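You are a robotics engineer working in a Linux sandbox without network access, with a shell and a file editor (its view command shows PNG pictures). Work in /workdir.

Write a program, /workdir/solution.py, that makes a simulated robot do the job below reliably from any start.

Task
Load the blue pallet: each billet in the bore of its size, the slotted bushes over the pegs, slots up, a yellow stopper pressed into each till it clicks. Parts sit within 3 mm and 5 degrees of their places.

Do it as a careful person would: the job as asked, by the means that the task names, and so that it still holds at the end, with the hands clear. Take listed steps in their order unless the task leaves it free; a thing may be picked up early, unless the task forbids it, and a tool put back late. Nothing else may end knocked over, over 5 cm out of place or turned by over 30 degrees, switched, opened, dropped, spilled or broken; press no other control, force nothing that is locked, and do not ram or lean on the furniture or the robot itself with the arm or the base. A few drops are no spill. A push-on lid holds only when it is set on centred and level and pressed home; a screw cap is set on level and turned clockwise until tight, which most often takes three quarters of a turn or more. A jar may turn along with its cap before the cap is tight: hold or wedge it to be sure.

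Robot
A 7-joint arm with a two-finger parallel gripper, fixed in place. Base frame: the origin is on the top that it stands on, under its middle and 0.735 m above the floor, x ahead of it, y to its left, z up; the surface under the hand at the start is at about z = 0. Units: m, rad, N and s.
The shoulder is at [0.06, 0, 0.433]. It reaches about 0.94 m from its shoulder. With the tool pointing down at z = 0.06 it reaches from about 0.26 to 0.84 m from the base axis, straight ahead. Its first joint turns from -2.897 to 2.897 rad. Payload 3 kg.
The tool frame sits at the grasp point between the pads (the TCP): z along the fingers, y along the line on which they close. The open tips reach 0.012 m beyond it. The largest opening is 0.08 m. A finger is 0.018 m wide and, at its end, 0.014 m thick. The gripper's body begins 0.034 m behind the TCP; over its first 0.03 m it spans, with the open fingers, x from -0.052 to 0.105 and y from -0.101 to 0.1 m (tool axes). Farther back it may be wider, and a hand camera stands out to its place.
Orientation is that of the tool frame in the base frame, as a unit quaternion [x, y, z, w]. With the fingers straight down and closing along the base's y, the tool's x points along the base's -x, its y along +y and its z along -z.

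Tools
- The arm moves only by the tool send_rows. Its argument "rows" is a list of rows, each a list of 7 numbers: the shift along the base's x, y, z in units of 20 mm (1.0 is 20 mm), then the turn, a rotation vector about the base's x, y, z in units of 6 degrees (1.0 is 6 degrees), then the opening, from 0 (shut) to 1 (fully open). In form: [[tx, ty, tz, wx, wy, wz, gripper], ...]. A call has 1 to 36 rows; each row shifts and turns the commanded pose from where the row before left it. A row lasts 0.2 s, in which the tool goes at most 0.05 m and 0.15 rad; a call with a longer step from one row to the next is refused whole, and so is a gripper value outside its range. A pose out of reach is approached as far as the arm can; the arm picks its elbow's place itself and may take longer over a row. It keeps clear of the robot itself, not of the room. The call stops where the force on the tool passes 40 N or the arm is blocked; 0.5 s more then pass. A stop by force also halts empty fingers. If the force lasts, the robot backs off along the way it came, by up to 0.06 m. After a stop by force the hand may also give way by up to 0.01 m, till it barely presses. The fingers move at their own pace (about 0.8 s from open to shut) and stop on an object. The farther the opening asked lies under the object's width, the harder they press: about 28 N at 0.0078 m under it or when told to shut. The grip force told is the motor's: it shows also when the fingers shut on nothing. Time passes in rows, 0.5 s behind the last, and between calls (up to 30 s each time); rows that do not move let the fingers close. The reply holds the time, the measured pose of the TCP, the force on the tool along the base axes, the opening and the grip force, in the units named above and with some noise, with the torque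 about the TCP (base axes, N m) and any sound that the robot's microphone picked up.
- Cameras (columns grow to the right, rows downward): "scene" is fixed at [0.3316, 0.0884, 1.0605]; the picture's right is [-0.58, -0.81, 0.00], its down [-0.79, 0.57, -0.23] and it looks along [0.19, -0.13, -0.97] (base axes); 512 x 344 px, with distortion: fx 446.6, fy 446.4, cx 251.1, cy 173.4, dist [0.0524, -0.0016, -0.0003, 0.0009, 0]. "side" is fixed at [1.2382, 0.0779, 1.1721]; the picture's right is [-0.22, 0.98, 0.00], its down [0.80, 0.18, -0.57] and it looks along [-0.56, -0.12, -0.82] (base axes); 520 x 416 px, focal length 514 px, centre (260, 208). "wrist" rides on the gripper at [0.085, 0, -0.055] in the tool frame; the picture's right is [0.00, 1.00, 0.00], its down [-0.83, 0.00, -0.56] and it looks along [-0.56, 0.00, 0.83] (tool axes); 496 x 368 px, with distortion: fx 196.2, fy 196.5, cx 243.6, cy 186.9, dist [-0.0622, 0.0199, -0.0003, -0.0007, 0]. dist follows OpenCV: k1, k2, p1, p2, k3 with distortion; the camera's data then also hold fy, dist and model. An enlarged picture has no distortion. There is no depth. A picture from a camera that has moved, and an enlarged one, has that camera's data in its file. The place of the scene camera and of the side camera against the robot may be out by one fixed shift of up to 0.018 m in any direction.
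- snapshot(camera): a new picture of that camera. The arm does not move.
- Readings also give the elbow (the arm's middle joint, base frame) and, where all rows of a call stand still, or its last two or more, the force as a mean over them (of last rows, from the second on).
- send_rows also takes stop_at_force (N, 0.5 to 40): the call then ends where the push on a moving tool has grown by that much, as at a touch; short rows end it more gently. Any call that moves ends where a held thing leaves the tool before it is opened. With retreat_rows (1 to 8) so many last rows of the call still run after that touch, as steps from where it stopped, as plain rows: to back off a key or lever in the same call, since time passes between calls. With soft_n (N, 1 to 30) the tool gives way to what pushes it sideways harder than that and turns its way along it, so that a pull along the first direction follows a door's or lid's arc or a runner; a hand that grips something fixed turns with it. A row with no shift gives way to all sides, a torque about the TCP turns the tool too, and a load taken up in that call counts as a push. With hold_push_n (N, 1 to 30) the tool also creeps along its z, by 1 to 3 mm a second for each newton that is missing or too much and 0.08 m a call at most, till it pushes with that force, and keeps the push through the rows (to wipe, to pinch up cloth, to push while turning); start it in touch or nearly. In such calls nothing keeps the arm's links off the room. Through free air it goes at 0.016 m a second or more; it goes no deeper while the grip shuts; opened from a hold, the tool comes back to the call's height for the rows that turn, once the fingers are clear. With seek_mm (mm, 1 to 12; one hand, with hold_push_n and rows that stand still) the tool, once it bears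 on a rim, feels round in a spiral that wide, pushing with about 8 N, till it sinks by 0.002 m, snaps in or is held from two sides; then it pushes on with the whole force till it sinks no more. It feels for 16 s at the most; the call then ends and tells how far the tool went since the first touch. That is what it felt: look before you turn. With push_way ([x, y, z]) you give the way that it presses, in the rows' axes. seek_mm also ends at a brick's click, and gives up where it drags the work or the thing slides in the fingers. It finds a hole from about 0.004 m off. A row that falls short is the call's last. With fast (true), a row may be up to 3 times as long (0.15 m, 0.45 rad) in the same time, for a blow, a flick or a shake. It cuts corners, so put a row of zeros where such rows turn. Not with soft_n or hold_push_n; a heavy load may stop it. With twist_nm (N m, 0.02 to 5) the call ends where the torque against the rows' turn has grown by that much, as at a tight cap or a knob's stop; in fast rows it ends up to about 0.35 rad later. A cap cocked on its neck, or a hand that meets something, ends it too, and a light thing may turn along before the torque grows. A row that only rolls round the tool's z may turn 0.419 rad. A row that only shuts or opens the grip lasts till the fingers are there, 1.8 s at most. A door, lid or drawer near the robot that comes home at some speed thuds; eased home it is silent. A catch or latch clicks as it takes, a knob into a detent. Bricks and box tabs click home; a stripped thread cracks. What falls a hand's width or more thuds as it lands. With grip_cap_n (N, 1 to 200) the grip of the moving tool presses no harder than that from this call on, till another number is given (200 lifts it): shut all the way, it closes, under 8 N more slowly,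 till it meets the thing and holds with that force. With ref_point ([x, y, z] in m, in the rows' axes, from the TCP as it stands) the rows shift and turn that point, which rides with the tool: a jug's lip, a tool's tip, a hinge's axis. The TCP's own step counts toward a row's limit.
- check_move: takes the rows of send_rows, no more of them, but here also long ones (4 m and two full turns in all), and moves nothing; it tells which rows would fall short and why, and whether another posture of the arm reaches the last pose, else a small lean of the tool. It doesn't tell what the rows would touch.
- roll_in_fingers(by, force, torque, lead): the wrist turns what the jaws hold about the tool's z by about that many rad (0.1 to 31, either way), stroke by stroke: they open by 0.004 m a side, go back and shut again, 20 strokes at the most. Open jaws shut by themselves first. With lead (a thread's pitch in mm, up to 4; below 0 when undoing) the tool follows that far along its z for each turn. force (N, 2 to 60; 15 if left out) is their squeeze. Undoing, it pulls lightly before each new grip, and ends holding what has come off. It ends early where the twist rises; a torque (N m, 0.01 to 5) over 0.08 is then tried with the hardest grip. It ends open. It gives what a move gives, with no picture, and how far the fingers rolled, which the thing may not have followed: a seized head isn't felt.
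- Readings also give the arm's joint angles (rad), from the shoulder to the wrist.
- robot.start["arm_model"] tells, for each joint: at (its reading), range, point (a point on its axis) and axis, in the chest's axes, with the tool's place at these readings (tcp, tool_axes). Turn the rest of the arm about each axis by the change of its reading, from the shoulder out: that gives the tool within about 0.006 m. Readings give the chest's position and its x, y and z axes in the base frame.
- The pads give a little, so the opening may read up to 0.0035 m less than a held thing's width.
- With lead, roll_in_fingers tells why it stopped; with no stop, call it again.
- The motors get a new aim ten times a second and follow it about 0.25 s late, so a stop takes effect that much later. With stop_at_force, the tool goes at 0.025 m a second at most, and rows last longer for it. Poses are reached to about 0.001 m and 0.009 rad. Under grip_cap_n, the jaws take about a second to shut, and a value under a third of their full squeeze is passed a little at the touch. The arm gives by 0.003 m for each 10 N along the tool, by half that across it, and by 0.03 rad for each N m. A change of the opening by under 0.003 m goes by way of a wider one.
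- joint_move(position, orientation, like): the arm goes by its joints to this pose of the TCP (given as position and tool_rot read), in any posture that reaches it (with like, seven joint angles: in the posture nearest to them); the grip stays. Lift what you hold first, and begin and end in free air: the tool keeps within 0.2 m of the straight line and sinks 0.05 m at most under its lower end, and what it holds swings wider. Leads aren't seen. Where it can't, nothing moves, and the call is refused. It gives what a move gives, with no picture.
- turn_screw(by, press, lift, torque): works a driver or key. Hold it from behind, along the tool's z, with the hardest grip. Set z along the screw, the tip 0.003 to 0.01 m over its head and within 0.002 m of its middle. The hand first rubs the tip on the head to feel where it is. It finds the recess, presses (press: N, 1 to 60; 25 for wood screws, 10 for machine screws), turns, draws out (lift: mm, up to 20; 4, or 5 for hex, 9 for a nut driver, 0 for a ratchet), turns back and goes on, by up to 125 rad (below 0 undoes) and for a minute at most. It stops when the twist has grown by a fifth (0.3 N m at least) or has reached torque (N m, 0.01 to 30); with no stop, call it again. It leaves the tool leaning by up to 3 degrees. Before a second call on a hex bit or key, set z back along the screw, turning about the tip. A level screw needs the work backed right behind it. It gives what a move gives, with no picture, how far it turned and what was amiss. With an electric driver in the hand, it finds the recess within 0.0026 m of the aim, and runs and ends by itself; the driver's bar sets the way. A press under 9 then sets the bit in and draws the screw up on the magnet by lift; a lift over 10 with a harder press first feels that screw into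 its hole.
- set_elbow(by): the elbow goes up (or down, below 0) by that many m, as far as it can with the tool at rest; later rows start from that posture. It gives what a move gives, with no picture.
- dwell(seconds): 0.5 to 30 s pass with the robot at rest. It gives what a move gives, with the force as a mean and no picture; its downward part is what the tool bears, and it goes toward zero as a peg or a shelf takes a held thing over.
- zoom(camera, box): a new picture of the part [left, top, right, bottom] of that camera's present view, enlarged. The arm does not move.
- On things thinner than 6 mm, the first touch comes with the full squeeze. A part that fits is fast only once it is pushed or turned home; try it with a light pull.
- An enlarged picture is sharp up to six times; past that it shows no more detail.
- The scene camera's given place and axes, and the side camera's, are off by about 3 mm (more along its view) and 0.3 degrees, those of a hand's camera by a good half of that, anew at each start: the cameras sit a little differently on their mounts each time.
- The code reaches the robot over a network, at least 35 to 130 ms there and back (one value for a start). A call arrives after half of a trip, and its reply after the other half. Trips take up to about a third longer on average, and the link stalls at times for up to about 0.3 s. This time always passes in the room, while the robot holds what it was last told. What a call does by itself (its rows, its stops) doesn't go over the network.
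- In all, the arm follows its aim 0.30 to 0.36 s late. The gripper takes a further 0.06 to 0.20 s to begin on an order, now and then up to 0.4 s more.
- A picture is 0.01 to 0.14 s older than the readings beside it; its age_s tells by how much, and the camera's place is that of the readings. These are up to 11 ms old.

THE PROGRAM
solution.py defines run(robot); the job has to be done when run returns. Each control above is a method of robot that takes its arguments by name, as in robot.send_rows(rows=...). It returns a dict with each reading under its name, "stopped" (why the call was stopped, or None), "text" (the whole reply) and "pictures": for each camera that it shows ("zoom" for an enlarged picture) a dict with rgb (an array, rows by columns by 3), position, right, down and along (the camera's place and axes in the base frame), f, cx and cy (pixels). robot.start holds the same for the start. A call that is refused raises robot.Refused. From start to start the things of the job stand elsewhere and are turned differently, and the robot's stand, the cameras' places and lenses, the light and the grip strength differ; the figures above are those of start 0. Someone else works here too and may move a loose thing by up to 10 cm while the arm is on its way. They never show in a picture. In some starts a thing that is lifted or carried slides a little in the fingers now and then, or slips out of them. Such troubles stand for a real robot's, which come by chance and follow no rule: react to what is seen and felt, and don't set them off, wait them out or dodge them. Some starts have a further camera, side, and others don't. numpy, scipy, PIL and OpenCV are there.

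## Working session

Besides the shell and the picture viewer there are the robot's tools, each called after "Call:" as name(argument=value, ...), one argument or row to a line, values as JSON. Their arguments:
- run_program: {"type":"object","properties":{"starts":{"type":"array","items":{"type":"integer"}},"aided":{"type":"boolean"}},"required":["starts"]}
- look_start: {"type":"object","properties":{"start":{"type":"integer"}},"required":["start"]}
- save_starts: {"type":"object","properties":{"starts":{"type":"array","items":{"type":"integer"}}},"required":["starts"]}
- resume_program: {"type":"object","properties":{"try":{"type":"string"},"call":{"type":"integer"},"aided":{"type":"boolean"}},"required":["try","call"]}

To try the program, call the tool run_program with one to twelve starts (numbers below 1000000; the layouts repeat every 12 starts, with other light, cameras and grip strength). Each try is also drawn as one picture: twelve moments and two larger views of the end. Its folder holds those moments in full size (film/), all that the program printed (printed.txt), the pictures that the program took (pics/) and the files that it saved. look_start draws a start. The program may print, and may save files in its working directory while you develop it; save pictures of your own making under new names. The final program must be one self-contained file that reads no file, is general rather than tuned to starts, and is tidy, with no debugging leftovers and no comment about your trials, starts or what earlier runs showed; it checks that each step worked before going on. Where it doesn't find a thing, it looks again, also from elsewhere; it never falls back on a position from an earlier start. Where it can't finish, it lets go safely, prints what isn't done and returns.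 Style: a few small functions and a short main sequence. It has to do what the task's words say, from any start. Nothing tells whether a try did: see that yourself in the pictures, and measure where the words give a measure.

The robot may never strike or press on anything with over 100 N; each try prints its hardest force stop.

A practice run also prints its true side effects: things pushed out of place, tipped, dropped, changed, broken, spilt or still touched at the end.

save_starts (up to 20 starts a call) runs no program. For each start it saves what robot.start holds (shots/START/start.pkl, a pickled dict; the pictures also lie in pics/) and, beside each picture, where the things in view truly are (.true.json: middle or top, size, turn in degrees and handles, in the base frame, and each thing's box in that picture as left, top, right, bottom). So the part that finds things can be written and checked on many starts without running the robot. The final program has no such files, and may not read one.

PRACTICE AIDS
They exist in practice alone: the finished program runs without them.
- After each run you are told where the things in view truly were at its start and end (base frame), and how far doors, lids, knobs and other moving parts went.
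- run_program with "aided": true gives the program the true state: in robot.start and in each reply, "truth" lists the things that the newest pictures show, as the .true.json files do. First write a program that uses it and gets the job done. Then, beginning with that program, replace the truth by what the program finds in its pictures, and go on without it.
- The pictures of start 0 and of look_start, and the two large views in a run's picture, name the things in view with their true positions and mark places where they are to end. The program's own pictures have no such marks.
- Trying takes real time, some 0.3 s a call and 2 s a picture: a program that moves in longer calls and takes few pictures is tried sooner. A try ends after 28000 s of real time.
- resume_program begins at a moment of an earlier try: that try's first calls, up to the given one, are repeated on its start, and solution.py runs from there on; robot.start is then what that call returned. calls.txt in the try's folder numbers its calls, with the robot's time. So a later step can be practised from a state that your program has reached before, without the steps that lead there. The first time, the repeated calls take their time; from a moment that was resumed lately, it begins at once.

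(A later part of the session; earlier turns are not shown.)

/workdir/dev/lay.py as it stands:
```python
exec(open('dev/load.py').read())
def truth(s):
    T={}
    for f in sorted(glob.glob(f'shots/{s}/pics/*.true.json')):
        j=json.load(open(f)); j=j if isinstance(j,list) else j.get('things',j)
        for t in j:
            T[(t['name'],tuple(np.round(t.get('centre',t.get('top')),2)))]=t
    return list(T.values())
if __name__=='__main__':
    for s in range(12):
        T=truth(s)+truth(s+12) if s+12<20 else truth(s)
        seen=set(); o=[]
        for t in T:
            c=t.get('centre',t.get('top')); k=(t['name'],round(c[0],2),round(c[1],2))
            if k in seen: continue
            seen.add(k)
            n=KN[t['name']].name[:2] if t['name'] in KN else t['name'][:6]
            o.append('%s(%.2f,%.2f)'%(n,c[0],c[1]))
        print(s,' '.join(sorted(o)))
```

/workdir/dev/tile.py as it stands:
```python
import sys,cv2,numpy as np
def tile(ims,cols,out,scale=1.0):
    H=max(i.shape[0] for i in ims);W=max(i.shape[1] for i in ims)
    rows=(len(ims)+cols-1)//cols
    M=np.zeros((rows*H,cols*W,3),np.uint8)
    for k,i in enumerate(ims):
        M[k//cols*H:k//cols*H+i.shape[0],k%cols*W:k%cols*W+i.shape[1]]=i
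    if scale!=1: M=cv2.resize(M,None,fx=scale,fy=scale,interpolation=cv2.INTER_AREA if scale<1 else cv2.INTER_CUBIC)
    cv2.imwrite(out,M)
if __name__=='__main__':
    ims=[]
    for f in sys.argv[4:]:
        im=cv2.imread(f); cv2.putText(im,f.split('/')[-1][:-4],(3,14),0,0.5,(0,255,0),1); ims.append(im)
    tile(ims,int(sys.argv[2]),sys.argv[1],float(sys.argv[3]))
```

```bash
cd /workdir; cat dev/p2_vision.py
```

```text
# ---------------------------------------------------------------- vision

@dataclass
class View:
    """An undistorted picture with the camera's place and axes (right, down, along) and what hides the scene."""
    rgb: np.ndarray
    focal: float
    centre: np.ndarray
    eye: np.ndarray
    axes: np.ndarray
    blinds: list

    @cached_property
    def smooth(self):
        return cv2.GaussianBlur(self.rgb.astype(np.float32), (0, 0), 0.8)

    @cached_property
    def slopes(self):
        return [cv2.Sobel(self.smooth, cv2.CV_32F, *order, scale=1 / 8) for order in ((1, 0), (0, 1))]

    def project(self, points):
        local = (points - self.eye) @ self.axes
        return self.centre + self.focal * local[..., :2] / np.maximum(local[..., 2:], 1e-3)

    def shows(self, points, solids=()):
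        pixels = self.project(points)
        clear = ((pixels > 2) & (pixels < np.array(self.rgb.shape[1::-1]) - 3)).all(-1)
        for solid in solids:
            enter, leave = ray_span(solid, points, self.eye - points, -0.0002)
            clear &= (enter > leave) | (leave < 0)
        return clear

    def sample(self, image, points):
        """The values of an image at a two-dimensional array of points."""
        return cv2.remap(image, self.project(points).astype(np.float32), None, cv2.INTER_LINEAR)


Edges = namedtuple("Edges", "points normals offsets support")


def trace(view, model, reach):
    """Look across each visible edge of a model for the picture's nearest edge that runs the same way."""
    edges, solids = model
    points, tangents = edges(view.eye)
    seen = view.shows(points, solids + view.blinds)
    points, tangents = points[seen], tangents[seen]
    if not len(points):
        return Edges(points, points, np.zeros(0), np.zeros(0))
    normals = np.cross(points - view.eye, tangents)
    normals /= np.linalg.norm(normals, axis=1, keepdims=True)
    way = view.project(points + 1e-4 * tangents) - view.project(points)
    wx, wy = (way / np.linalg.norm(way, axis=1, keepdims=True)).T[..., None, None]
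    steps = np.linspace(-reach, reach, 21)
    gx, gy = (view.sample(g, points[:, None] + steps[:, None] * normals[:, None]) for g in view.slopes)
    across, along = ((gx * wy - gy * wx) ** 2).mean(-1), ((gx * wx + gy * wy) ** 2).mean(-1)
    match = (across - 3 * along) / (across + along + 2.0)
    best = (match * across ** 0.25 * (1 - 0.6 * (steps / reach) ** 2)).argmax(1)
    return Edges(points, normals, steps[best], np.maximum(match[np.arange(len(best)), best], 0))


def support(views, model, reach=0.0008):
    """For each visible edge point of a model, from 0 to 1, how well the pictures bear it out."""
    return np.concatenate([trace(view, model, reach).support for view in views])


def robust_step(slopes, edges, reach, away, spread):
    """The change of the unknowns that best lays a model on the edges found; `away` is their distance from the guess."""
    slopes = np.vstack(slopes) * spread
    offsets, strength = (np.concatenate(column) for column in zip(*[(e.offsets, e.support) for e in edges]))
    step = np.zeros(len(spread))
    for _ in range(5):
        weight = strength ** 2 / (reach ** 2 + (4 * (offsets - slopes @ step)) ** 2)
        weighted = slopes.T * weight
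        step = np.linalg.solve(weighted @ slopes + np.eye(len(spread)), weighted @ offsets - away / spread)
    return step * spread


def pose_slopes(edges, pose):
    """How far each edge moves across itself with each of the five numbers of a pose."""
    lever = np.cross(edges.points - pose[:3], edges.normals)
    return np.c_[edges.normals, lever[:, 2], lever @ axes_of(pose)[:, 1]]


def fit(views, model_at, guess, spread, reaches):
    """Refine a pose; `spread` tells how far off each of its numbers may be."""
    pose, spread = guess, np.array(spread) + 1e-9
    for reach in reaches:
        edges = [trace(view, model_at(pose), reach) for view in views]
        pose = pose + robust_step([pose_slopes(e, pose) for e in edges], edges, reach, pose - guess, spread)
    return pose


class Grid:
    """A square of the bench, cut into cells."""

    def __init__(self, centre, half, cell):
        self.cell, self.corner = cell, np.asarray(centre[:2]) - half
        steps = np.arange(0, 2 * half, cell)
        self.xy = np.stack(np.meshgrid(steps, steps, indexing="ij"), -1) + self.corner

    def points(self, z):
        return np.dstack([self.xy, np.full(self.xy.shape[:2], z)])

    def cells(self, points):
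        index = np.clip(np.rint((points[..., :2] - self.corner) / self.cell), 0, len(self.xy) - 1).astype(int)
        return index[..., 0], index[..., 1]

    def peaks(self, score, count, apart):
        """The cells of the highest local maxima."""
        found = np.argwhere(score == ndimage.maximum_filter(score, int(2 * apart / self.cell)))
        return [tuple(cell) for cell in found[np.argsort(-score[tuple(found.T)])[:count]]]


def hue_share(rgb, low, high, saturation):
    """1 where a colour is saturated and its hue, in degrees, lies in a range, else 0."""
    hsv = cv2.cvtColor(rgb, cv2.COLOR_RGB2HSV)
    return ((hsv[..., 0] > low) & (hsv[..., 0] < high) & (hsv[..., 1] > saturation)).astype(np.float32)


def find_pallet(view, filled=()):
    """The pose of the pallet: the blue patch of its size whose edges fit best. None if none fits."""
    grid = Grid((0.3, 0), 0.9, 0.004)
    blue = hue_share(view.sample(view.smooth, grid.points(PLATE[2])), 195, 250, 0.2)
    window = Grid((0, 0), 0.18, grid.cell)
    yaws, scores = np.radians(np.arange(0, 180, 5)), []
    for yaw in yaws:
        beyond = (np.abs(window.points(0) @ axes_of((0, 0, 0, yaw, 0))) - PLATE)[..., :2].max(-1)
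        inside, around = beyond < 0, (beyond > 0.004) & (beyond < 0.024)
        scores.append(cv2.filter2D(blue, -1, inside / inside.sum() - around / around.sum()))
    scores, best, best_quality = np.array(scores), None, 0.45
    for cell in grid.peaks(scores.max(0), 3, 0.08):
        for turn in (0, np.pi):
            guess = np.r_[grid.xy[cell], 0, yaws[scores[:, cell[0], cell[1]].argmax()] + turn, 0]
            pose = fit([view], lambda p: pallet_model(p, filled), guess, (0.01, 0.01, 0.01, 0.1, 0),
                       (0.008, 0.006, 0.004, 0.003, 0.002))
            held = support([view], pallet_model(pose, filled), 0.0015)
            if len(held) > 300 and scores.max(0)[cell] > 0.5 and held.mean() > best_quality:
                best, best_quality = pose, held.mean()
    return best


def calibrate(views, pallet):
    """Fit the pallet together with the camera's shift and turn on its mount; the views are corrected in place."""
    spread = np.array([0.02, 0.02, 0.003, 0.1, 1e-9] + [0.002] * 3 + [0.003] * 3)
    total = np.zeros(len(spread))
    for reach in (0.005, 0.003, 0.002, 0.0015, 0.001, 0.001, 0.001):
        pose = pallet + total[:5]
        edges = [trace(view, pallet_model(pose, ()), reach) for view in views]
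        slopes = [np.c_[pose_slopes(e, pose), -e.normals @ v.axes, np.cross(e.normals, e.points - v.eye) @ v.axes]
                  for e, v in zip(edges, views)]
        step = robust_step(slopes, edges, reach, total, spread)
        total += step
        for view in views:
            view.eye, view.axes = nudged(view.eye, view.axes, step[5:])
    return pallet + total[:5], total[5:]


def nudged(place, axes, change):
    """A frame after a small shift and turn along its own axes."""
    return place + axes @ change[:3], axes @ Rotation.from_rotvec(change[3:]).as_matrix()


def edge_field(views, grid, z):
    """The directions of the edges that the views agree on at a height, as doubled angles."""
    points = grid.points(z)
    total, count = np.zeros((2, *points.shape[:2]), np.float32), np.zeros(points.shape[:2], np.float32)
    for view in views:
        flat, seen = view.sample(view.smooth, points), view.shows(points)
        gy, gx = (cv2.Sobel(flat, cv2.CV_32F, *order, scale=1 / 8) for order in ((1, 0), (0, 1)))
        xx, yy, xy = (gx * gx).mean(-1), (gy * gy).mean(-1), (gx * gy).mean(-1)
        total += seen * np.array([xx - yy, 2 * xy]) / (xx + yy + 6.0)
        count += seen
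    return total / np.maximum(count, 1.5)


def match_curve(field, grid, points, tangents):
    """For each cell, how well a curve round it, seen from above, lies on the edges of a field."""
    window, doubled = Grid((0, 0), 24 * grid.cell, grid.cell), (tangents[:, 0] + 1j * tangents[:, 1]) ** 2
    kernel = np.zeros((49, 49), complex)
    np.add.at(kernel, window.cells(points), -doubled / np.abs(doubled).sum())
    return cv2.filter2D(field[0], -1, kernel.real) + cv2.filter2D(field[1], -1, kernel.imag)


def standing_guesses(views, grid, floor, kinds):
    """Upright parts whose widest rim shows in the views."""
    fields = {top: edge_field(views, grid, floor + top) for top in {max(kind.stack)[2] for kind in kinds}}
    for kind in kinds:
        radius, _, top = max(kind.stack)
        for cell in grid.peaks(match_curve(fields[top], grid, *ring(radius, 0)), 24, 0.012):
            yield rested(kind, (*grid.xy[cell], floor), 0, 0)


def fallen_guesses(views, grid, floor, kinds):
    """Parts that lie or stand on their heads, by their outlines."""
    for kind, tilt in [(kind, tilt) for kind in kinds for tilt in kind.rests[1:]]:
        parts = [rested(kind, (0, 0, floor), yaw, tilt) for yaw in np.radians(np.arange(0, 180, 15))]
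        field = edge_field(views, grid, middle(parts[0])[2] if tilt < np.pi else floor + kind.stack[-1][2])
        scores = np.array([match_curve(field, grid, *part_edges(part, 10 * UP)) for part in parts])
        for cell in grid.peaks(scores.max(0), 12, 0.012):
            for turn in (0, np.pi):
                yield rested(kind, (*grid.xy[cell], floor), parts[scores[:, cell[0], cell[1]].argmax()].pose[3] + turn, tilt)


def surface_colours(views, part, others, circles):
    """For each view, the colours on circles (radius, height) of a part's surface where they show."""
    points = joined([ring(radius, UP * z) for radius, z in circles], part.pose)[0]
    shown = [(view, points[view.shows(points, part_solids(part) + others + view.blinds)]) for view in views]
    return [view.sample(view.smooth, seen[None]) for view, seen in shown if len(seen) > 8]


def looks_right(views, part, others):
    """A stopper is yellow. The other parts are bare metal with no label, and only a bush has an open end."""
    radius, _, top = part.kind.stack[-1]
    if part.kind is STOPPER:
        colours = surface_colours(views, part, others, ((0.004, top), (0.01, 0.012), (0.005, 0)))
        return bool(colours) and np.median([hue_share(c, 30, 65, 0.55).mean() for c in colours]) > 0.6
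    sides = surface_colours(views, part, others, [(radius, z) for z in np.linspace(0.1, 0.9, 9) * top])
    ends = surface_colours(views, part, others, [(share * radius, z) for share in (0.4, 0.75) for z in (0, top)])
    if sides and np.median([hue_share(c, 30, 65, 0.55).mean() for c in sides]) > 0.06:
        return False
    return not ends or (np.median([c.mean(-1).std() / (c.mean() + 1) for c in ends]) > 0.15) == (part.kind is BUSH)


Sighting = namedtuple("Sighting", "part support evidence")


def refine(views, part, others, reaches):
    """Fit a part where it rests. The evidence, unlike the mean support, grows with each edge that is seen."""
    views = [view for view in views if view.shows(middle(part))]
    if not views:
        return Sighting(part, 0, 0)
    spread = (0.005, 0.005, 0, 0.2 if 0.1 < part.pose[4] < 3 else 0, 0)
    part = Part(part.kind, fit(views, lambda p: part_model(Part(part.kind, p), others), part.pose, spread, reaches))
    held = support(views, part_model(part, others))
    if len(held) < 25 or not looks_right(views, part, others):
        return Sighting(part, 0, 0)
    return Sighting(part, held.mean(), (held - 0.4).sum() / len(views) ** 0.5)


def find_parts(views, pallet, filled):
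    """The loose parts: clear sightings of upright ones first, then the best in any pose for those still wanted."""
    bench, plate = Grid(pallet, 0.55, 0.0015), Grid(pallet, 0.15, 0.0015)
    floor, top = pallet[2], pallet[2] + PLATE[2]
    wanted, parts, sightings = [seat.kind for seat in SEATS if seat not in filled], [], []
    for searches, least in (([(standing_guesses, bench, floor)], 0.6),
                            ([(fallen_guesses, bench, floor), (standing_guesses, plate, top), (fallen_guesses, plate, top)], 0.5)):
        others = pallet_model(pallet, filled)[1] + [solid for part in parts for solid in part_solids(part)]
        for guesses, grid, level in searches:
            sightings += [refine(views, guess, others, (0.003, 0.002, 0.001))
                          for guess in guesses(views, grid, level, list(dict.fromkeys(wanted)))
                          if (distance(others[0], middle(guess) * (1, 1, 0) + UP * floor) < 0.002) == (level == top)]
        for part, held, _ in sorted(sightings, key=lambda sighting: -sighting.evidence):
            apart = all(np.linalg.norm(middle(part) - middle(other)) > 0.021 for other in parts + pallet_parts(pallet, filled))
            if held > least and apart and part.kind in wanted:
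                wanted.remove(part.kind)
                parts.append(part)
    return parts


def backdrop(view):
    """1 on the wide, even areas of a picture, which are bench or floor, and 0 on the things in front of them."""
    slope = np.hypot(*view.slopes).max(-1) / (view.smooth.mean(-1) + 20)
    labels, _ = ndimage.label(ndimage.binary_erosion(slope < 3.5 * np.median(slope), border_value=1))
    wide = np.bincount(labels.ravel()) > 0.05 * labels.size
    return ndimage.binary_dilation(wide[labels] & (labels > 0), iterations=2).astype(np.float32)


def clutter_heights(views, grid, floor):
    """How high things may stand on each cell: up to where some view sees the backdrop past them."""
    heights, covered = np.full(grid.xy.shape[:2], floor), True
    backdrops = [backdrop(view) for view in views]
    for z in floor + np.arange(0.01, 0.2, 0.01):
        covered &= np.max([view.sample(b, grid.points(z)) for view, b in zip(views, backdrops)], 0) < 0.5
        heights[covered] = z + 0.005
    return heights
```

```bash
cd /workdir; cat dev/p3_plan.py dev/p4_arm.py
```

```text
# ---------------------------------------------------------------- planning

STANDOFF = 0.06  # the hand comes in along its own axis from this far
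TRAVEL_HEIGHT = 0.16
REGRIP_COST = 2.5
YAWS = np.radians(np.arange(-90, 181, 15))  # from the azimuth; the last joint allows no more
TILTS = np.radians([0, 10, 20, 30, 36, 42, 50, 58, 65])
ROBOT_FOOT = [Solid(np.zeros(3), np.eye(3), np.array([-0.15, -0.22, 0.06]), np.array([0.15, 0.22, 0.1]), False),
              Solid(SHOULDER * (1, 1, 0), np.eye(3), np.array([-0.093, -0.093, 0.1]), np.array([0.093, 0.093, 0.6]), True)]

Grip = namedtuple("Grip", "place tilt")  # the tool in the frame of the part, whose yaw it shares
Plan = namedtuple("Plan", "cost part grip target seat")  # a part goes to the target pose, which may be a seat


@dataclass
class Bench:
    """What is known: the pallet and its filled seats, the loose parts, and the heights of all other things."""
    pallet: np.ndarray
    filled: list
    ground: list  # places where something was seen to stand on the bench
    parts: list = ()
    grid: Grid = None
    clutter: np.ndarray = None

    def solids(self, without=None):
        loose = [solid for part in self.parts if part is not without for solid in part_solids(part)]
        return loose + pallet_model(self.pallet, self.filled)[1]


def tool_on(part_pose, grip):
    return placed(part_pose, grip.place, grip.tilt)


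def part_in(tool_pose, grip):
    return placed(tool_pose - (0, 0, 0, 0, grip.tilt), -grip.place)


def raised(pose):
    return lifted(pose, max(TRAVEL_HEIGHT - pose[2], 0))


def strain(pose):
    """Near 0 in the middle of the arm's range, and over 1 where the elbow or the wrist can't give the pose."""
    ahead = np.array([np.cos(azimuth(pose)), np.sin(azimuth(pose)), 0])
    along = tool_axes(pose)[:, 2]
    outward = np.cross(along, np.cross(UP, ahead))
    wrist = pose[:3] - 0.207 * along - 0.088 * outward / np.linalg.norm(outward) - SHOULDER
    span = np.linalg.norm(wrist)
    corner = np.arccos(np.clip((span ** 2 + 0.3928 ** 2 - 0.3266 ** 2) / (2 * span * 0.3928), -1, 1))
    bend = np.arctan2(-along[2], along @ ahead) + np.arctan2(wrist[2], wrist @ ahead) - corner - 0.21
    return max(abs(span - 0.47) / 0.245, abs(bend - 1.3) / 1.75)


@lru_cache
def swept_hand(opening):
    """Points on the faces of the hand as it comes in from the standoff, in the tool frame."""
    points = []
    for low, high in hand_boxes(opening):
        low = low - UP * STANDOFF
        steps = [np.linspace(a, b, int((b - a) / 0.008) + 2) for a, b in zip(low, high)]
        lattice = np.stack(np.meshgrid(*steps), -1).reshape(-1, 3)
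        points.append(lattice[((lattice == low) | (lattice == high)).any(1)])
    return np.vstack(points)


def pose_cost(bench, pose, opening, solids):
    """Infinite where the hand can't be; else it grows as the hand comes near things or the end of its reach."""
    worst = max(strain(p) for p in (pose, backed(pose, STANDOFF), raised(backed(pose, STANDOFF))))
    if worst > 1:
        return np.inf
    points = pose[:3] + swept_hand(opening) @ tool_axes(pose).T
    points = points[points[:, 2] < 0.14]
    gaps = np.array([distance(solid, points).min() for solid in solids] + [points[:, 2].min() - bench.pallet[2]])
    if gaps.min() < 0.002:
        return np.inf
    buried = (bench.clutter[bench.grid.cells(points)] + 0.004 - points[:, 2]).max()
    return 2 * (np.maximum(1 - gaps / 0.012, 0) ** 2).sum() + max(buried, 0) / 0.01 + 15 * max(worst - 0.9, 0)


def best_turn(bench, part_pose, grip, opening, without, liked):
    """The cost and the pose of the best yaw for a grip on an upright part; `liked` is the yaw that is preferred."""
    solids = [s for s in bench.solids(without) if np.linalg.norm(s.origin - part_pose[:3]) < 0.3] + ROBOT_FOOT
    poses = [turned(part_pose, azimuth(part_pose) + yaw) for yaw in YAWS]
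    costs = [pose_cost(bench, tool_on(p, grip), opening, solids) + 0.08 * abs(p[3] - liked) for p in poses]
    return min(costs), poses[np.argmin(costs)]


def grips(kind):
    """Ever more tilted grips, deep and shallow, in which the fingertips end at the same height of the part."""
    for tilt in TILTS:
        along = np.array([np.sin(tilt), 0, np.cos(tilt)])
        for shallow in (0, 0.006) if tilt > 0.5 else (0,):
            height = kind.tip + (0.012 - shallow) * along[2] + 0.009 * along[0]
            yield 3 * tilt ** 2 + 100 * shallow, Grip(UP * height + shallow * along, tilt)


def free_spot(bench, part):
    """The roomiest place in easy reach that lies between places where there is known to be bench."""
    grid, floor = bench.grid, bench.pallet[2]
    room = ndimage.distance_transform_edt(bench.clutter < floor + 0.02) * grid.cell
    room = np.min([room] + [distance(solid, grid.points(floor + 0.01)) for solid in bench.solids(part)], 0)
    score = np.minimum(room, 0.06) - 0.1 * np.abs(np.linalg.norm(grid.xy - SHOULDER[:2], axis=-1) - 0.48)
    score[Delaunay(bench.ground).find_simplex(grid.xy) < 0] = -1
    return np.r_[grid.xy[grid.peaks(score, 1, 0.02)[0]], floor, 0, 0]


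def best_plan(bench, part, target, seat, bound):
    """The cheapest way, under a bound, to bring a part to a target pose in one grip; None if there is none."""
    best = None
    for cost, grip in grips(part.kind):
        if cost < bound and (seat is None or grip.tilt <= part.kind.lean):
            pick_cost, pick = best_turn(bench, part.pose, grip, part.kind.width + 0.016, part, azimuth(part.pose))
            if cost + pick_cost < bound:
                drop_cost, drop = best_turn(bench, target, grip, part.kind.width + 0.008, part, pick[3])
                if cost + pick_cost + drop_cost < bound:
                    bound = cost + pick_cost + drop_cost
                    best = Plan(bound, Part(part.kind, pick), grip, drop, seat)
    return best


def next_plan(bench, seat):
    """The best move towards filling a seat: straight into it, or else to a spot where the grip can be changed."""
    parts, target = [part for part in bench.parts if part.kind is seat.kind], placed(bench.pallet, seat.place)
    best = Plan(50, *[None] * 4)
    for part in parts:
        best = best_plan(bench, part, target, seat, best.cost) or best
    for part in parts if best.cost > REGRIP_COST else ():
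        spot = Part(part.kind, free_spot(bench, part))
        second = best_plan(replace(bench, parts=[p for p in bench.parts if p is not part]), spot, target, seat, 50)
        first = second and best_plan(bench, part, spot.pose, None, best.cost - second.cost - REGRIP_COST)
        if first:
            best = first._replace(cost=first.cost + second.cost + REGRIP_COST)
    return best if best.part else None


# ---------------------------------------------------------------- the arm

FULL_OPENING = 0.08


class Surprise(Exception):
    """Something isn't as it was expected; the bench has to be looked over again."""


def camera_axes(picture):
    return Rotation.from_matrix(np.c_[picture["right"], picture["down"], picture["along"]]).as_matrix()


def view_of(picture, eye, axes, blinds):
    return View(picture["rgb"], picture["f"], np.array([picture["cx"], picture["cy"]]) - 0.5, eye, axes, blinds)


class Arm:
    """The robot with its latest readings, the opening that is asked for and the hand camera's mount."""

    def __init__(self, robot):
        self.robot, self.now, self.opening = robot, robot.start, FULL_OPENING
        self.mount = CAMERA_PLACE, self.axes().T @ camera_axes(robot.start["pictures"]["wrist"])

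    def axes(self):
        return Rotation.from_quat(self.now["tool_rot"]).as_matrix()

    def pose(self):
        axes, lowest_yaw = self.axes(), azimuth(self.now["position"]) - 0.75 * np.pi
        yaw = lowest_yaw + (np.arctan2(-axes[0, 1], axes[1, 1]) - lowest_yaw) % (2 * np.pi)
        return np.r_[self.now["position"], yaw, np.arctan2(axes[2, 0], -axes[2, 2])]

    def send(self, rows, **options):
        """Run rows of a shift and a turn; gives why they were stopped, or None."""
        self.now = self.robot.send_rows(rows=[[*map(float, row), self.opening / FULL_OPENING] for row in rows], **options)
        return self.now["stopped"]

    def move(self, path, pace=0.04, **options):
        """Go through poses on straight lines, by at most `pace` a row; gives why it stopped short, or None."""
        poses = [self.pose()]
        for goal in path:
            change = goal - poses[-1]
            count = int(max(np.linalg.norm(change[:3]) / pace, np.linalg.norm(change[3:]) / 0.12)) + 1
            poses += list(np.linspace(poses[-1], goal, count + 1)[1:])
        poses = poses[1:] + poses[-1:]
        for first in range(0, len(poses), 36):
            frames = [(self.pose()[:3], self.axes())] + [(p[:3], tool_axes(p)) for p in poses[first:first + 36]]
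            rows = [np.r_[(b - a) / 0.02, Rotation.from_matrix(to @ fro.T).as_rotvec(degrees=True) / 6]
                    for (a, fro), (b, to) in zip(frames, frames[1:])]
            if self.send(rows, **options):
                return self.now["stopped"]
        return None

    def go(self, path, **options):
        """Move through free air, and make sure that the end of the path is reached."""
        stopped, miss = self.move(path, **options), np.abs(self.pose() - path[-1])
        if stopped or miss[:3].max() > 0.015 or miss[3:].max() > 0.08:
            raise Surprise(stopped or "a pose was not reached")

    def travel(self, goal):
        """Rise, cross over and come down; where the straight way is out of reach, cross at the middle of the range."""
        path = [raised(self.pose()), raised(goal)]
        if max(map(strain, np.linspace(*path, 12)[1:-1])) > 0.97:
            shifts = [(p[:2] - SHOULDER[:2]) * (0.48 / np.linalg.norm(p[:2] - SHOULDER[:2]) - 1) for p in path]
            path[1:1] = [pose + np.r_[shift, 0, 0, 0] for pose, shift in zip(path, shifts)]
        self.go(path + [goal])

    def set_opening(self, opening):
        self.opening = opening
        self.send(np.zeros((1, 6)))

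    def holds(self, kind):
        return self.opening == 0 and abs(self.now["width"] + 0.001 - kind.width) < 0.003

    def look(self, point, half_angle):
        """An enlarged picture of the hand camera round a point."""
        place, axes, lens = self.pose()[:3], self.axes(), self.robot.start["pictures"]["wrist"]
        eye, eye_axes = place + axes @ self.mount[0], axes @ self.mount[1]
        local, size = (point - eye) @ eye_axes, np.array(lens["rgb"].shape[1::-1])
        half = np.minimum(lens["f"] * half_angle / size[0], 0.5) * size
        centre = np.clip((lens["cx"], lens["cy"]) + lens["f"] * local[:2] / local[2], half, size - half)
        box = np.rint([centre - half, centre + half]).astype(int).ravel().tolist()
        picture = self.robot.zoom(camera="wrist", box=box)["pictures"]["zoom"]
        blinds = [Solid(place, axes, low, high, False) for low, high in hand_boxes(self.now["width"])[:7]]
        return view_of(picture, eye, eye_axes, blinds)

    def look_from(self, eye, yaw, tilt):
        """Take the camera to a place, and a wide picture of what lies before the fingers."""
        pose = np.r_[eye, yaw, tilt]
        pose[:3] -= tool_axes(pose) @ CAMERA_PLACE
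        self.travel(pose)
        return self.look(eye + tool_axes(pose) @ SIGHT_LINE, 0.8)

    def look_down_on(self, point, yaw, tilt):
        return self.look_from(point - 0.27 * tool_axes((0, 0, 0, yaw, tilt)) @ SIGHT_LINE, yaw, tilt)

    def overview(self):
        size = self.robot.start["pictures"]["scene"]["rgb"].shape[1::-1]
        picture = self.robot.zoom(camera="scene", box=[0, 0, *size])["pictures"]["zoom"]
        return view_of(picture, np.array(picture["position"]), camera_axes(picture), [])
```

```bash
cd /workdir; cat dev/p5_job.py dev/p9_debug.py dev/load.py
```

```text
# ---------------------------------------------------------------- looking over the bench

SURVEY_HEIGHT = 0.42
SURVEY_LINE = ((0.24, 0.35), (0.38, 0.35), (0.52, 0.3), (0.62, 0.05))  # the camera's radius and tilt
SURVEY_SIDES = ((0.1, -0.1), (0.2, 0, -0.2), (0.3, 0.1, -0.1, -0.3))  # wider each time that a part is missed


def survey_eye(heading, radius, side):
    return placed((*SHOULDER[:2], SURVEY_HEIGHT, heading, 0), (radius, side, 0))[:3]


def search_pallet(arm, filled):
    """Find the pallet with the fixed camera, else by taking the hand camera round."""
    pallet = find_pallet(arm.overview(), filled)
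    for heading in (0, -0.7, 0.7, -1.4, 1.4):
        if pallet is None:
            pallet = find_pallet(arm.look_from(survey_eye(heading, 0.4, 0), heading, 0.35), filled)
    if pallet is None:
        raise Surprise("the pallet is not to be seen")
    return pallet


def pallet_views(arm, pallet):
    return [arm.look_down_on(pallet[:3] + UP * PLATE[2], azimuth(pallet) + yaw, tilt)
            for yaw, tilt in ((2.9, 0.15), (1.5, 0), (-1.3, 0), (0, 0.35))]


def first_look(arm):
    """Find the pallet and calibrate the hand camera on it."""
    arm.go([lifted(arm.pose(), max(0.35 - arm.pose()[2], 0))])
    views = pallet_views(arm, search_pallet(arm, []))
    pallet = find_pallet(views[-1])
    if pallet is None:
        raise Surprise("the pallet has gone")
    pallet, error = calibrate(views, pallet)
    if min(support([view], pallet_model(pallet, [])).mean() for view in views) < 0.6:
        raise Surprise("the pictures of the pallet don't agree")
    arm.mount = nudged(*arm.mount, error)
    return Bench(pallet, [], [placed(pallet, PLATE * (x, y, 0))[:2] for x in (-1, 1) for y in (-1, 1)])


def track_pallet(bench, views):
    """Correct the pallet's pose, as it is loose; tells whether it was near enough to its last place for that."""
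    pose = fit(views, lambda p: pallet_model(p, bench.filled), bench.pallet, (0.005, 0.005, 0.0005, 0.03, 0),
               (0.004, 0.002, 0.001, 0.0007))
    held = support(views, pallet_model(pose, bench.filled))
    if len(held) < 60 or held.mean() < 0.5:
        return False
    bench.pallet = pose
    return True


def survey(arm, bench, sides):
    """Picture the bench from above, and find the pallet, the loose parts and the heights of all else."""
    heading, views = azimuth(bench.pallet), []
    for index, side in enumerate(sides):
        for radius, tilt in SURVEY_LINE[::(-1) ** index]:
            views.append(arm.look_from(survey_eye(heading, min(radius, np.sqrt(0.63 ** 2 - side ** 2)), side), heading, tilt))
    if not track_pallet(bench, views):
        bench.pallet = np.where([1, 1, 0, 1, 0], search_pallet(arm, bench.filled), bench.pallet)
        raise Surprise("the pallet was moved")
    floor, bench.grid = bench.pallet[2], Grid(bench.pallet, 0.55, 0.004)
    bench.parts = find_parts(views, bench.pallet, bench.filled)
    bench.ground += [part.pose[:2] for part in bench.parts]
    bench.clutter = clutter_heights(views, bench.grid, floor)
    for solid in bench.solids():
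        bench.clutter[distance(solid, bench.grid.points(floor + 0.01)) < 0.012] = floor


# ---------------------------------------------------------------- handling

HOVER = 0.02
SEATED = 0.0015  # a part that stands higher than this above its seat isn't home


def pick(arm, bench, part, grip):
    """Look at a part from close by, grip it where it is now and lift it."""
    arm.opening = part.kind.width + 0.016
    arm.travel(backed(tool_on(part.pose, grip), STANDOFF))
    sighting = refine([arm.look(middle(part), 0.45)], part, bench.solids(part), (0.004, 0.002, 0.001, 0.0007))
    if sighting.support < 0.5:
        raise Surprise(f"the {part.kind.name} is no longer where it was")
    pose = tool_on(sighting.part.pose, grip)
    arm.go([backed(pose, STANDOFF - 0.01), pose], pace=0.01, soft_n=20, stop_at_force=6)
    arm.set_opening(0)
    if not arm.holds(part.kind):
        raise Surprise(f"the fingers missed the {part.kind.name}")
    arm.go([lifted(pose, 0.004), backed(pose, STANDOFF)], pace=0.015)


def held_part(arm, view, kind, grip, others):
    """The part as it sits in the fingers now, for it may have slid."""
    expected, found = part_in(arm.pose(), grip), []
    for slide in (0, 0.004, 0.008, 0.012):
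        pose = fit([view], lambda p: part_model(Part(kind, p), others), placed(expected, -UP * slide),
                   (0.002, 0.002, 0.004, 0, 0.06), (0.003, 0.002, 0.001, 0.0005, 0.0005))
        found.append((support([view], part_model(Part(kind, pose), others), 0.0005).mean(), pose))
    held, pose = max(found, key=lambda pair: pair[0])
    if not arm.holds(kind):
        raise Surprise(f"the {kind.name} has slipped out")
    return Part(kind, pose if held > 0.4 else expected)


def grip_of(arm, part):
    return Grip((arm.pose()[:3] - part.pose[:3]) @ axes_of(part.pose), arm.pose()[4] - part.pose[4])


def aim(arm, bench, plan, grip):
    """Hover over the target, and measure the grip and the seat in one picture; gives both anew."""
    depth, kind = plan.seat.depth if plan.seat else 0, plan.part.kind
    arm.travel(tool_on(lifted(plan.target, depth + HOVER), grip))
    view = arm.look(plan.target[:3] + UP * (depth + HOVER), 0.6)
    part = held_part(arm, view, kind, grip, [])
    view.blinds += part_solids(part)
    if plan.seat and not track_pallet(bench, [view]):
        raise Surprise("the pallet is no longer where it was")
    target = turned(placed(bench.pallet, plan.seat.place), plan.target[3]) if plan.seat else plan.target
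    return target, grip_of(arm, part)


def lower(arm, target, grip, depth):
    """Lower the held part until it bears; gives how high its foot then is above the target."""
    arm.go([tool_on(lifted(target, depth + 0.003), grip)], pace=0.005, soft_n=20, stop_at_force=6)
    arm.move([tool_on(lifted(target, -0.003), grip)], pace=0.003, soft_n=5, stop_at_force=7)
    return part_in(arm.pose(), grip)[2] - target[2]


def press(arm, force):
    """Press straight down, feeling for the hole if need be; tells whether something clicked."""
    arm.send(np.zeros((5, 6)), hold_push_n=force, seek_mm=4, push_way=[0, 0, -1])
    return "snap" in str(arm.now.get("heard"))


def let_go(arm):
    arm.set_opening(min(max(arm.now["width"] + 0.009, arm.opening), FULL_OPENING))
    arm.move([backed(arm.pose(), STANDOFF)], pace=0.015)


def seat_rise(views, bench, seat):
    """How high a part stands above its seat; None if it isn't there."""
    others, found = pallet_model(bench.pallet, [s for s in bench.filled if s != seat])[1], []
    for rise in np.arange(0, seat.depth, 0.004):
        pose = fit(views, lambda p: part_model(Part(seat.kind, p), others), lifted(placed(bench.pallet, seat.place), rise),
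                   (0.0003, 0.0003, 0.004, 0, 0), (0.002, 0.001, 0.0007))
        found.append(((support(views, part_model(Part(seat.kind, pose), others)) - 0.45).sum(), pose[2]))
    evidence, height = max(found)
    return height - bench.pallet[2] - seat.place[2] if evidence > 0 else None


def carry_out(arm, bench, plan):
    kind, seat = plan.part.kind, plan.seat
    part = next(p for p in bench.parts if np.array_equal(p.pose[:3], plan.part.pose[:3]))
    bench.parts.remove(part) if False else None
    bench.parts = [p for p in bench.parts if p is not part]
    pick(arm, bench, plan.part, plan.grip)
    target, grip = aim(arm, bench, plan, plan.grip)
    rise = lower(arm, target, grip, seat.depth if seat else 0)
    if seat and kind is STOPPER:
        clicked = press(arm, 25)
    elif seat and rise > 0.003:
        press(arm, 10)
    let_go(arm)
    if not seat:
        bench.parts.append(Part(kind, target))
        return
    view = arm.look(target[:3] + UP * 0.03, 0.6)
    bench.filled.append(seat)
    track_pallet(bench, [view])
    rise = seat_rise([view], bench, seat)
    if rise is None or rise > SEATED:
        print("not seated", rise)


def run(robot):
    arm, bench, sure, troubles, skipped = Arm(robot), None, False, 0, []
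    while troubles < 8 and not (bench and len(bench.filled + skipped) == len(SEATS)):
        try:
            bench = bench or first_look(arm)
            if not sure:
                survey(arm, bench, SURVEY_SIDES[0])
                sure = True
            seat = next(seat for seat in SEATS if seat not in bench.filled + skipped)
            plan = next_plan(bench, seat)
            if not plan or (seat.kind is STOPPER and SEATS[SEATS.index(seat) - 4] in skipped):
                print("skip", seat.kind.name)
                skipped.append(seat)
                continue
            carry_out(arm, bench, plan)
        except Surprise as surprise:
            print("surprise:", surprise)
            troubles, sure = troubles + 1, False
            let_go(arm)
    arm.move([lifted(arm.pose(), 0.1)])


# ---- development only
import time as _t, traceback as _tb, pickle as _pk
np.set_printoptions(precision=4,suppress=True,linewidth=200)
_L=[]; _S={}
def _log(*a): _L.append(' '.join(str(x) for x in a))
class _Proxy:
    def __init__(s,r): s.r=r; s.start=r.start; s.Refused=r.Refused; s.n=0; s.truth=None
    def __getattr__(s,name):
        def call(**k):
            o=getattr(s.r,name)(**k); s.n+=1
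            if o.get('truth'): s.truth=o['truth']
            opt={a:b for a,b in k.items() if a!='rows'}
            if name=='zoom': _log('  #%d zoom'%s.n,k['box'])
            elif 'position' in o: _log('  #%d t%.0f'%(s.n,o.get('time',0)),name[:4],len(k.get('rows',[])),opt,o['position'],'w',o['width'],'F',o['contact_force'],'J',np.round(o['joint angles'],1).tolist(),o.get('heard') or '',('STOP '+o['stopped']) if o['stopped'] else '')
            else: _log('  #%d'%s.n,name,o['text'][:200])
            return o
        return call
def _wrap(name,show):
    f=globals()[name]
    def g(*a,**k):
        t=_t.process_time(); r=f(*a,**k)
        try: _log(name,show(r,*a),'(%.1fs)'%(_t.process_time()-t))
        except Exception as e: _log(name,'logfail',repr(e))
        return r
    globals()[name]=g
def _true(p):
    T=[x for x in _S['r'].truth or [] if 'centre' in x]
    if not T: return ''
    x=min(T,key=lambda x:np.linalg.norm(np.array(x['centre'])-middle(p)))
    return 'est-true %s'%np.round((middle(p)-x['centre'])*1000,1)
def _g(g): return 'grip %s %.1fdeg'%(np.round(g.place*1000,1),np.degrees(g.tilt))
_wrap('next_plan',lambda r,b,*a:r and ('\n== %s cost %.2f'%(r.part.kind.name,r.cost),r.part.pose,_g(r.grip),r.target,'SEAT' if r.seat else 'STAGE') and ' '.join(map(str,('\n== %s cost %.2f'%(r.part.kind.name,r.cost),r.part.pose,_g(r.grip),r.target,'SEAT' if r.seat else 'STAGE'))))
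_wrap('find_parts',lambda r,*a:[(p.kind.name[:2],np.round(p.pose,3).tolist()) for p in r])
_wrap('calibrate',lambda r,*a:(r[0],r[1]*1000))
_wrap('track_pallet',lambda r,b,v:(r,b.pallet,round(float(support(v,pallet_model(b.pallet,b.filled)).mean()),2)))
_wrap('held_part',lambda r,arm,view,kind,grip,*a:(_g(grip_of(arm,r)),'was',_g(grip),round(float(support([view],part_model(r),0.0005).mean()),2),_true(r)))
_wrap('lower',lambda r,*a:r)
_wrap('seat_rise',lambda r,*a:r)
_refine=refine
def refine(views,part,others,reaches):
    r=_refine(views,part,others,reaches)
    if len(reaches)>3: _log('refine',np.round((r.part.pose-part.pose)*1000,1),'%.2f'%r.support,_true(r.part))
    return r
_print=print
def print(*a): _print(*a); _log('!!',*a)
_run=run
def run(robot):
    _S['r']=_Proxy(robot)
    try: _run(_S['r'])
    except Exception: print(_tb.format_exc()[-900:])
    finally: open('log.txt','w').write('\n'.join(_L)+'\n')
import pickle,glob,json,sys,time
sys.path.insert(0,'dev')
from tile import tile
exec(''.join(open(f).read() for f in sorted(glob.glob('dev/p[1-5]_*.py'))))
np.set_printoptions(precision=4,suppress=True,linewidth=160)
def mk(r,mount):
    p=r['pic']; c=np.array([p['cx'],p['cy']])-.5
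    if r['cam']!='wrist': return View(p['rgb'],p['f'],c,p['position'],np.c_[p['right'],p['down'],p['along']],[])
    R=Rotation.from_quat(r['now']['tool_rot']).as_matrix(); t=np.array(r['now']['position'])
    return View(p['rgb'],p['f'],c,t+R@mount[0],R@mount[1],[Solid(t,R,lo,hi,False) for lo,hi in hand_boxes(r['now']['width'])[:7]])
def mount0(st):
    R=Rotation.from_quat(st['tool_rot']).as_matrix(); p=st['pictures']['wrist']
    return CAMERA_PLACE,Rotation.from_matrix(R.T@np.c_[p['right'],p['down'],p['along']]).as_matrix()
KN={'thirty five millimetre billet':BILLETS[3],'thirty millimetre billet':BILLETS[2],'twenty five millimetre billet':BILLETS[1],'twenty millimetre billet':BILLETS[0],'slotted bush':BUSH,'bush stopper':STOPPER}
def draw(view,models,scale=1):
    im=cv2.resize(view.rgb[...,::-1],None,fx=scale,fy=scale,interpolation=cv2.INTER_CUBIC).copy()
    for m in models:
        e=trace(view,m,0.0008)
        for u,s in zip(view.project(e.points),e.support): cv2.circle(im,tuple(np.round(((u+.5)*scale-.5)*16).astype(int)),14,(0,int(255*s),int(255*(1-s))),-1,cv2.LINE_AA,4)
    return im
def unview(d): return View(**{**d,'blinds':[Solid(*b) for b in d['blinds']]})
```

```bash
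cd /workdir; grep -n -B6 -A3 "left the tool\|slipped" runs/012_start1/log.txt runs/013_start*/log.txt | cut -c1-260; cat dev/t3.py; cat dev/t5.py; cat dev/exp2.py
```

```text
runs/012_start1/log.txt-64-  #50 t86 send 10 {} [0.222, -0.4057, 0.0967] w 0.0404 F [-0.7, 0.9, 0.2] J [-1.0, 0.5, -0.1, 2.5, 0.4, 0.2, 0.2]  
runs/012_start1/log.txt-65-  #51 zoom [154, 122, 331, 253]
runs/012_start1/log.txt-66-refine [-0.3 -0.6 -0.   0.   0. ] 0.89 est-true [-0.9 -0.3  0.5]
runs/012_start1/log.txt-67-  #52 t90 send 7 {'soft_n': 20, 'stop_at_force': 6} [0.2202, -0.4062, 0.0383] w 0.0404 F [-0.6, -0.3, 0.6] J [-1.1, 0.7, -0.0, 2.4, 0.5, 0.0, 0.2]  
runs/012_start1/log.txt-68-  #53 t91 send 1 {} [0.2203, -0.4059, 0.0383] w 0.0247 F [0.0, 0.0, 0.8] J [-1.1, 0.7, -0.0, 2.4, 0.5, 0.0, 0.1]  
runs/012_start1/log.txt-69-  #54 t93 send 6 {} [0.2206, -0.4049, 0.0999] w 0.0 F [0.1, -0.6, 0.5] J [-1.0, 0.5, -0.1, 2.5, 0.4, 0.2, 0.2]  
runs/012_start1/log.txt:70:  #55 t94 send 9 {} [0.2203, -0.405, 0.1008] w 0.0 F [0.3, -0.6, 1.1] J [-1.0, 0.5, -0.1, 2.5, 0.4, 0.2, 0.2]  STOP stopped in row 1: the held thing left the tool; the commanded pose is now the measured one
runs/012_start1/log.txt:71:!! surprise: stopped in row 1: the held thing left the tool; the commanded pose is now the measured one
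runs/012_start1/log.txt-72-  #56 t96 send 1 {} [0.2207, -0.405, 0.0997] w 0.0082 F [-0.1, -0.3, -0.5] J [-1.0, 0.5, -0.1, 2.5, 0.4, 0.2, 0.2]  
runs/012_start1/log.txt-73-  #57 t97 send 5 {} [0.2218, -0.4049, 0.1598] w 0.0082 F [-0.6, -0.1, -1.2] J [-0.8, 0.3, -0.3, 2.6, 0.3, 0.3, 0.3]  
runs/012_start1/log.txt-74-  #58 t100 send 11 {} [0.3206, -0.1795, 0.341] w 0.0082 F [0.2, 0.1, -0.4] J [-0.5, -0.4, -0.2, 2.7, 0.0, 1.2, 0.3]  
--
runs/013_start2/log.txt-91-== 35 mm billet cost 6.41 [0.909  0.0396 0.001  3.1882 0.    ] grip [ 0.   0.  40.9] 42.0deg [ 0.5985 -0.1511  0.0016 -0.2735  0.    ] STAGE (0.5s)
runs/013_start2/log.txt-92-  #63 t121 send 35 {} [0.867, 0.0385, 0.0877] w 0.051 F [0.7, 0.1, -0.4] J [-0.1, 1.3, -0.0, 1.2, -0.9, -0.1, -2.3]  
runs/013_start2/log.txt-93-  #64 zoom [157, 128, 333, 259]
runs/013_start2/log.txt-94-refine [-1.  -0.3 -0.   0.  -0. ] 0.98 est-true [-0.   0.3  1. ]
runs/013_start2/log.txt-95-  #65 t125 send 9 {'soft_n': 20, 'stop_at_force': 6} [0.9082, 0.0391, 0.0418] w 0.051 F [-0.3, 0.4, -0.5] J [-0.1, 1.6, 0.3, 0.7, -0.8, 0.1, -2.7]  
runs/013_start2/log.txt-96-  #66 t127 send 1 {} [0.9082, 0.0391, 0.0419] w 0.0346 F [0.5, -0.2, 0.9] J [-0.1, 1.6, 0.3, 0.7, -0.8, 0.1, -2.7]  
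runs/013_start2/log.txt:97:  #67 t129 send 6 {} [0.8679, 0.0379, 0.0862] w 0.0 F [0.8, -0.5, 0.2] J [-0.1, 1.3, 0.0, 1.2, -0.9, -0.1, -2.3]  STOP stopped in row 6: the held thing left the tool; the commanded pose is now the measured one
runs/013_start2/log.txt:98:!! surprise: stopped in row 6: the held thing left the tool; the commanded pose is now the measured one
runs/013_start2/log.txt-99-  #68 t130 send 1 {} [0.8679, 0.038, 0.0861] w 0.008 F [0.2, 1.2, -0.2] J [-0.1, 1.3, 0.0, 1.2, -0.9, -0.1, -2.3]  
runs/013_start2/log.txt-100-  #69 t132 send 5 {} [0.8278, 0.0356, 0.1305] w 0.008 F [0.9, -0.1, -0.4] J [0.1, 1.1, -0.3, 1.5, -0.9, -0.2, -2.1]  
runs/013_start2/log.txt-101-  #70 t139 send 31 {} [0.3664, 0.0803, 0.3379] w 0.008 F [-0.4, 0.7, 0.1] J [1.0, -0.5, -0.7, 2.7, -0.2, 1.2, 0.5]  
--
runs/013_start2/log.txt-121-  #86 t167 send 29 {} [0.8736, 0.0451, 0.0935] w 0.0506 F [-0.9, 0.8, 0.1] J [0.1, 1.2, -0.1, 1.2, -0.3, 0.2, -2.6]  
runs/013_start2/log.txt-122-  #87 zoom [154, 128, 330, 259]
runs/013_start2/log.txt-123-refine [-0.5  0.1 -0.   0.   0. ] 0.98 est-true [-1.1  0.2  1.3]
runs/013_start2/log.txt-124-  #88 t170 send 8 {'soft_n': 20, 'stop_at_force': 6} [0.9011, 0.0399, 0.0421] w 0.0506 F [0.0, -0.7, -0.3] J [0.1, 1.5, -0.1, 0.8, -0.2, 0.4, -2.6]  
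runs/013_start2/log.txt-125-  #89 t172 send 1 {} [0.9012, 0.04, 0.0421] w 0.0342 F [0.3, 0.5, 0.5] J [0.1, 1.5, -0.1, 0.8, -0.2, 0.4, -2.6]  
runs/013_start2/log.txt-126-  #90 t174 send 6 {} [0.8731, 0.048, 0.0939] w 0.0342 F [0.5, 0.2, -3.2] J [0.1, 1.2, -0.1, 1.2, -0.3, 0.2, -2.5]  
runs/013_start2/log.txt:127:  #91 t179 send 23 {} [0.6415, 0.0056, 0.1598] w 0.0 F [-0.2, 1.4, -0.4] J [0.7, 0.9, -0.7, 1.8, 0.2, 1.1, -0.8] thud, thud, thud, thud STOP stopped in row 22: the held thing left the tool; the commanded pose is now the measured one
runs/013_start2/log.txt:128:!! surprise: stopped in row 22: the held thing left the tool; the commanded pose is now the measured one
runs/013_start2/log.txt-129-  #92 t180 send 1 {} [0.6417, 0.0059, 0.16] w 0.0081 F [-0.6, 0.0, -0.6] J [0.7, 0.9, -0.7, 1.8, 0.2, 1.1, -0.8]  
runs/013_start2/log.txt-130-  #93 t182 send 5 {} [0.6597, 0.03, 0.2107] w 0.0081 F [0.8, -0.9, -0.1] J [0.7, 0.8, -0.7, 1.7, 0.2, 1.2, -0.8]  
runs/013_start2/log.txt-131-  #94 t185 send 12 {} [0.3668, 0.0797, 0.34] w 0.0081 F [0.8, 0.2, -0.7] J [1.0, -0.5, -0.8, 2.7, -0.3, 1.2, 0.5]  
exec(open('dev/lay.py').read().split("if __name__")[0])
# offline planning on the true layouts, with no clutter
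PAL={0:(.54,-.025,0),1:(.364,-.4,-.785),2:(.54,-.025,0),3:(.40,.36,.785),4:(.54,-.025,0),5:(.49,-.025,0),6:(.44,.03,0),7:(.49,.03,0),8:(.33,.36,.785),9:(.54,-.025,0),10:(.44,-.025,0),11:(.54,-.025,0)}
for s in range(12):
    T=truth(s); P=np.array([*PAL[s][:2],0,PAL[s][2],0.])
    b=Bench(P,[],[placed(P, PLATE * (x, y, 0))[:2] for x in (-1, 1) for y in (-1, 1)])
    b.parts=[Part(KN[t['name']],np.r_[t['centre'][:2],0,0,0]) for t in T if t['name'] in KN]
    b.ground+=[p.pose[:2] for p in b.parts]; b.grid=Grid(P,.55,.004); b.clutter=np.zeros(b.grid.xy.shape[:2])
    o=[]; t=time.time()
    for seat in SEATS:
        for k in range(3):
            p=next_plan(b,seat)
            if not p: o.append(seat.kind.name[:2]+':NONE'); break
            b.parts=[q for q in b.parts if not np.array_equal(q.pose[:3],p.part.pose[:3])]
            o.append('%s:%.1f/%d%s'%(seat.kind.name[:2],p.cost,round(np.degrees(p.grip.tilt)),'' if p.seat else 'S'))
            if p.seat: b.filled.append(seat); break
            b.parts.append(Part(seat.kind,p.target))
    print(s,'%.0fs'%(time.time()-t),' '.join(o))
exec(open('dev/load.py').read())
ims=[]
for s in (7,8,9):
    D=pickle.load(open(f'runs/016_start{s}/lying.pkl','rb')); V=[unview(d) for d in D['views']]; P=D['pallet']
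    t0=time.time(); parts=find_parts(V,P,[]); print(s,'%.1fs'%(time.time()-t0))
    used=set()
    for t in D['truth']:
        c=np.array(t['centre']); k=min(range(len(parts)),key=lambda i:np.linalg.norm(middle(parts[i])-c)); p=parts[k]
        d=np.linalg.norm(middle(p)-c)
        if d>0.02: print('   MISSED',t['name'],c); continue
        used.add(k); r=refine(V,p,pallet_model(P,[])[1],(0.001,))
        line_='   %s->%s z%.3f tilt %d yaw %d err %.1f sup %.2f ev %d'%(KN[t['name']].name[:4],p.kind.name[:4],c[2],np.degrees(p.pose[4]),np.degrees(p.pose[3]),d*1000,r.support,r.evidence)
        for tt,dd in D['close']:
            if tt['centre']==t['centre']:
                v=unview(dd); floor=P[2]
                alts=[refine([v],rested(p.kind,(*middle(p)[:2],floor),p.pose[3]+a,tl),[],(.004,.002,.001,.0007)) for tl in p.kind.rests for a in ((0,np.pi) if 0<tl<3 else (0,))]
                line_+=' close '+' '.join('%.2f/%d'%(a.support,a.evidence) for a in alts)
        print(line_)
    for k,p in enumerate(parts):
        if k not in used: print('   FALSE',p.kind.name,p.pose,refine(V,p,[],(.001,))[1:])

import pickle
def run(robot):
    arm=Arm(robot); bench=first_look(arm); survey(arm,bench,SURVEY_SIDES[0])
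    rng=np.random.default_rng(int(abs(robot.start['position'][0])*1e4)); k=0
    for part in list(bench.parts):
        r=np.linalg.norm(part.pose[:2]-SHOULDER[:2])
        if not 0.27<r<0.72: continue
        plan=best_plan(bench,part,part.pose,None,50)
        if not plan: continue
        try:
            bench.parts=[p for p in bench.parts if p is not part]
            pick(arm,bench,plan.part,plan.grip); k+=1
            p=arm.pose(); q=p.copy(); q[2]=0.075 if part.kind is not STOPPER else 0.06
            q[4]+=0.6 if part.kind is not STOPPER else (1.0,1.2,0.9)[k%3]
            if part.kind is STOPPER: q[2]=0.085
            arm.travel(q); arm.set_opening(0.06); arm.move([backed(arm.pose(),.06)])
        except Surprise as e: print(e); let_go(arm)
    views=[]; truth=[]; z=robot.zoom
    heading=azimuth(bench.pallet)
    for index, side in enumerate((0.1,-0.1)):
        for radius, tilt in SURVEY_LINE[::(-1) ** index]:
            views.append(arm.look_from(survey_eye(heading, radius, side), heading, tilt))
            truth+=robot.dwell(seconds=.5).get('truth') or []
    T={}
    for t in truth:
        if 'billet' in t['name'] or 'bush' in t['name']:
            if not any(np.linalg.norm(np.subtract(t['centre'],u['centre']))<.01 for u in T.values()): T[len(T)]=t
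    close=[]
    for t in T.values():
        c=np.array(t['centre'])
        if c[2]>0 and 0.27<np.linalg.norm(c[:2]-SHOULDER[:2])<0.72 and (c[2]<0.02):
            try:
                arm.travel(np.r_[c[:2]+0.03*np.array([np.cos(azimuth(c)),np.sin(azimuth(c))]),0.125,azimuth(c),0.25]); close.append((t,vars(arm.look(c,0.35))))
            except Surprise as e: print(e)
    fix=lambda d:{k:([tuple(b) for b in v] if k=='blinds' else v) for k,v in d.items() if k not in('smooth','slopes')}
    pickle.dump(dict(views=[fix(vars(v)) for v in views],truth=list(T.values()),pallet=bench.pallet,close=[(t,fix(d)) for t,d in close]),open('lying.pkl','wb'))
```

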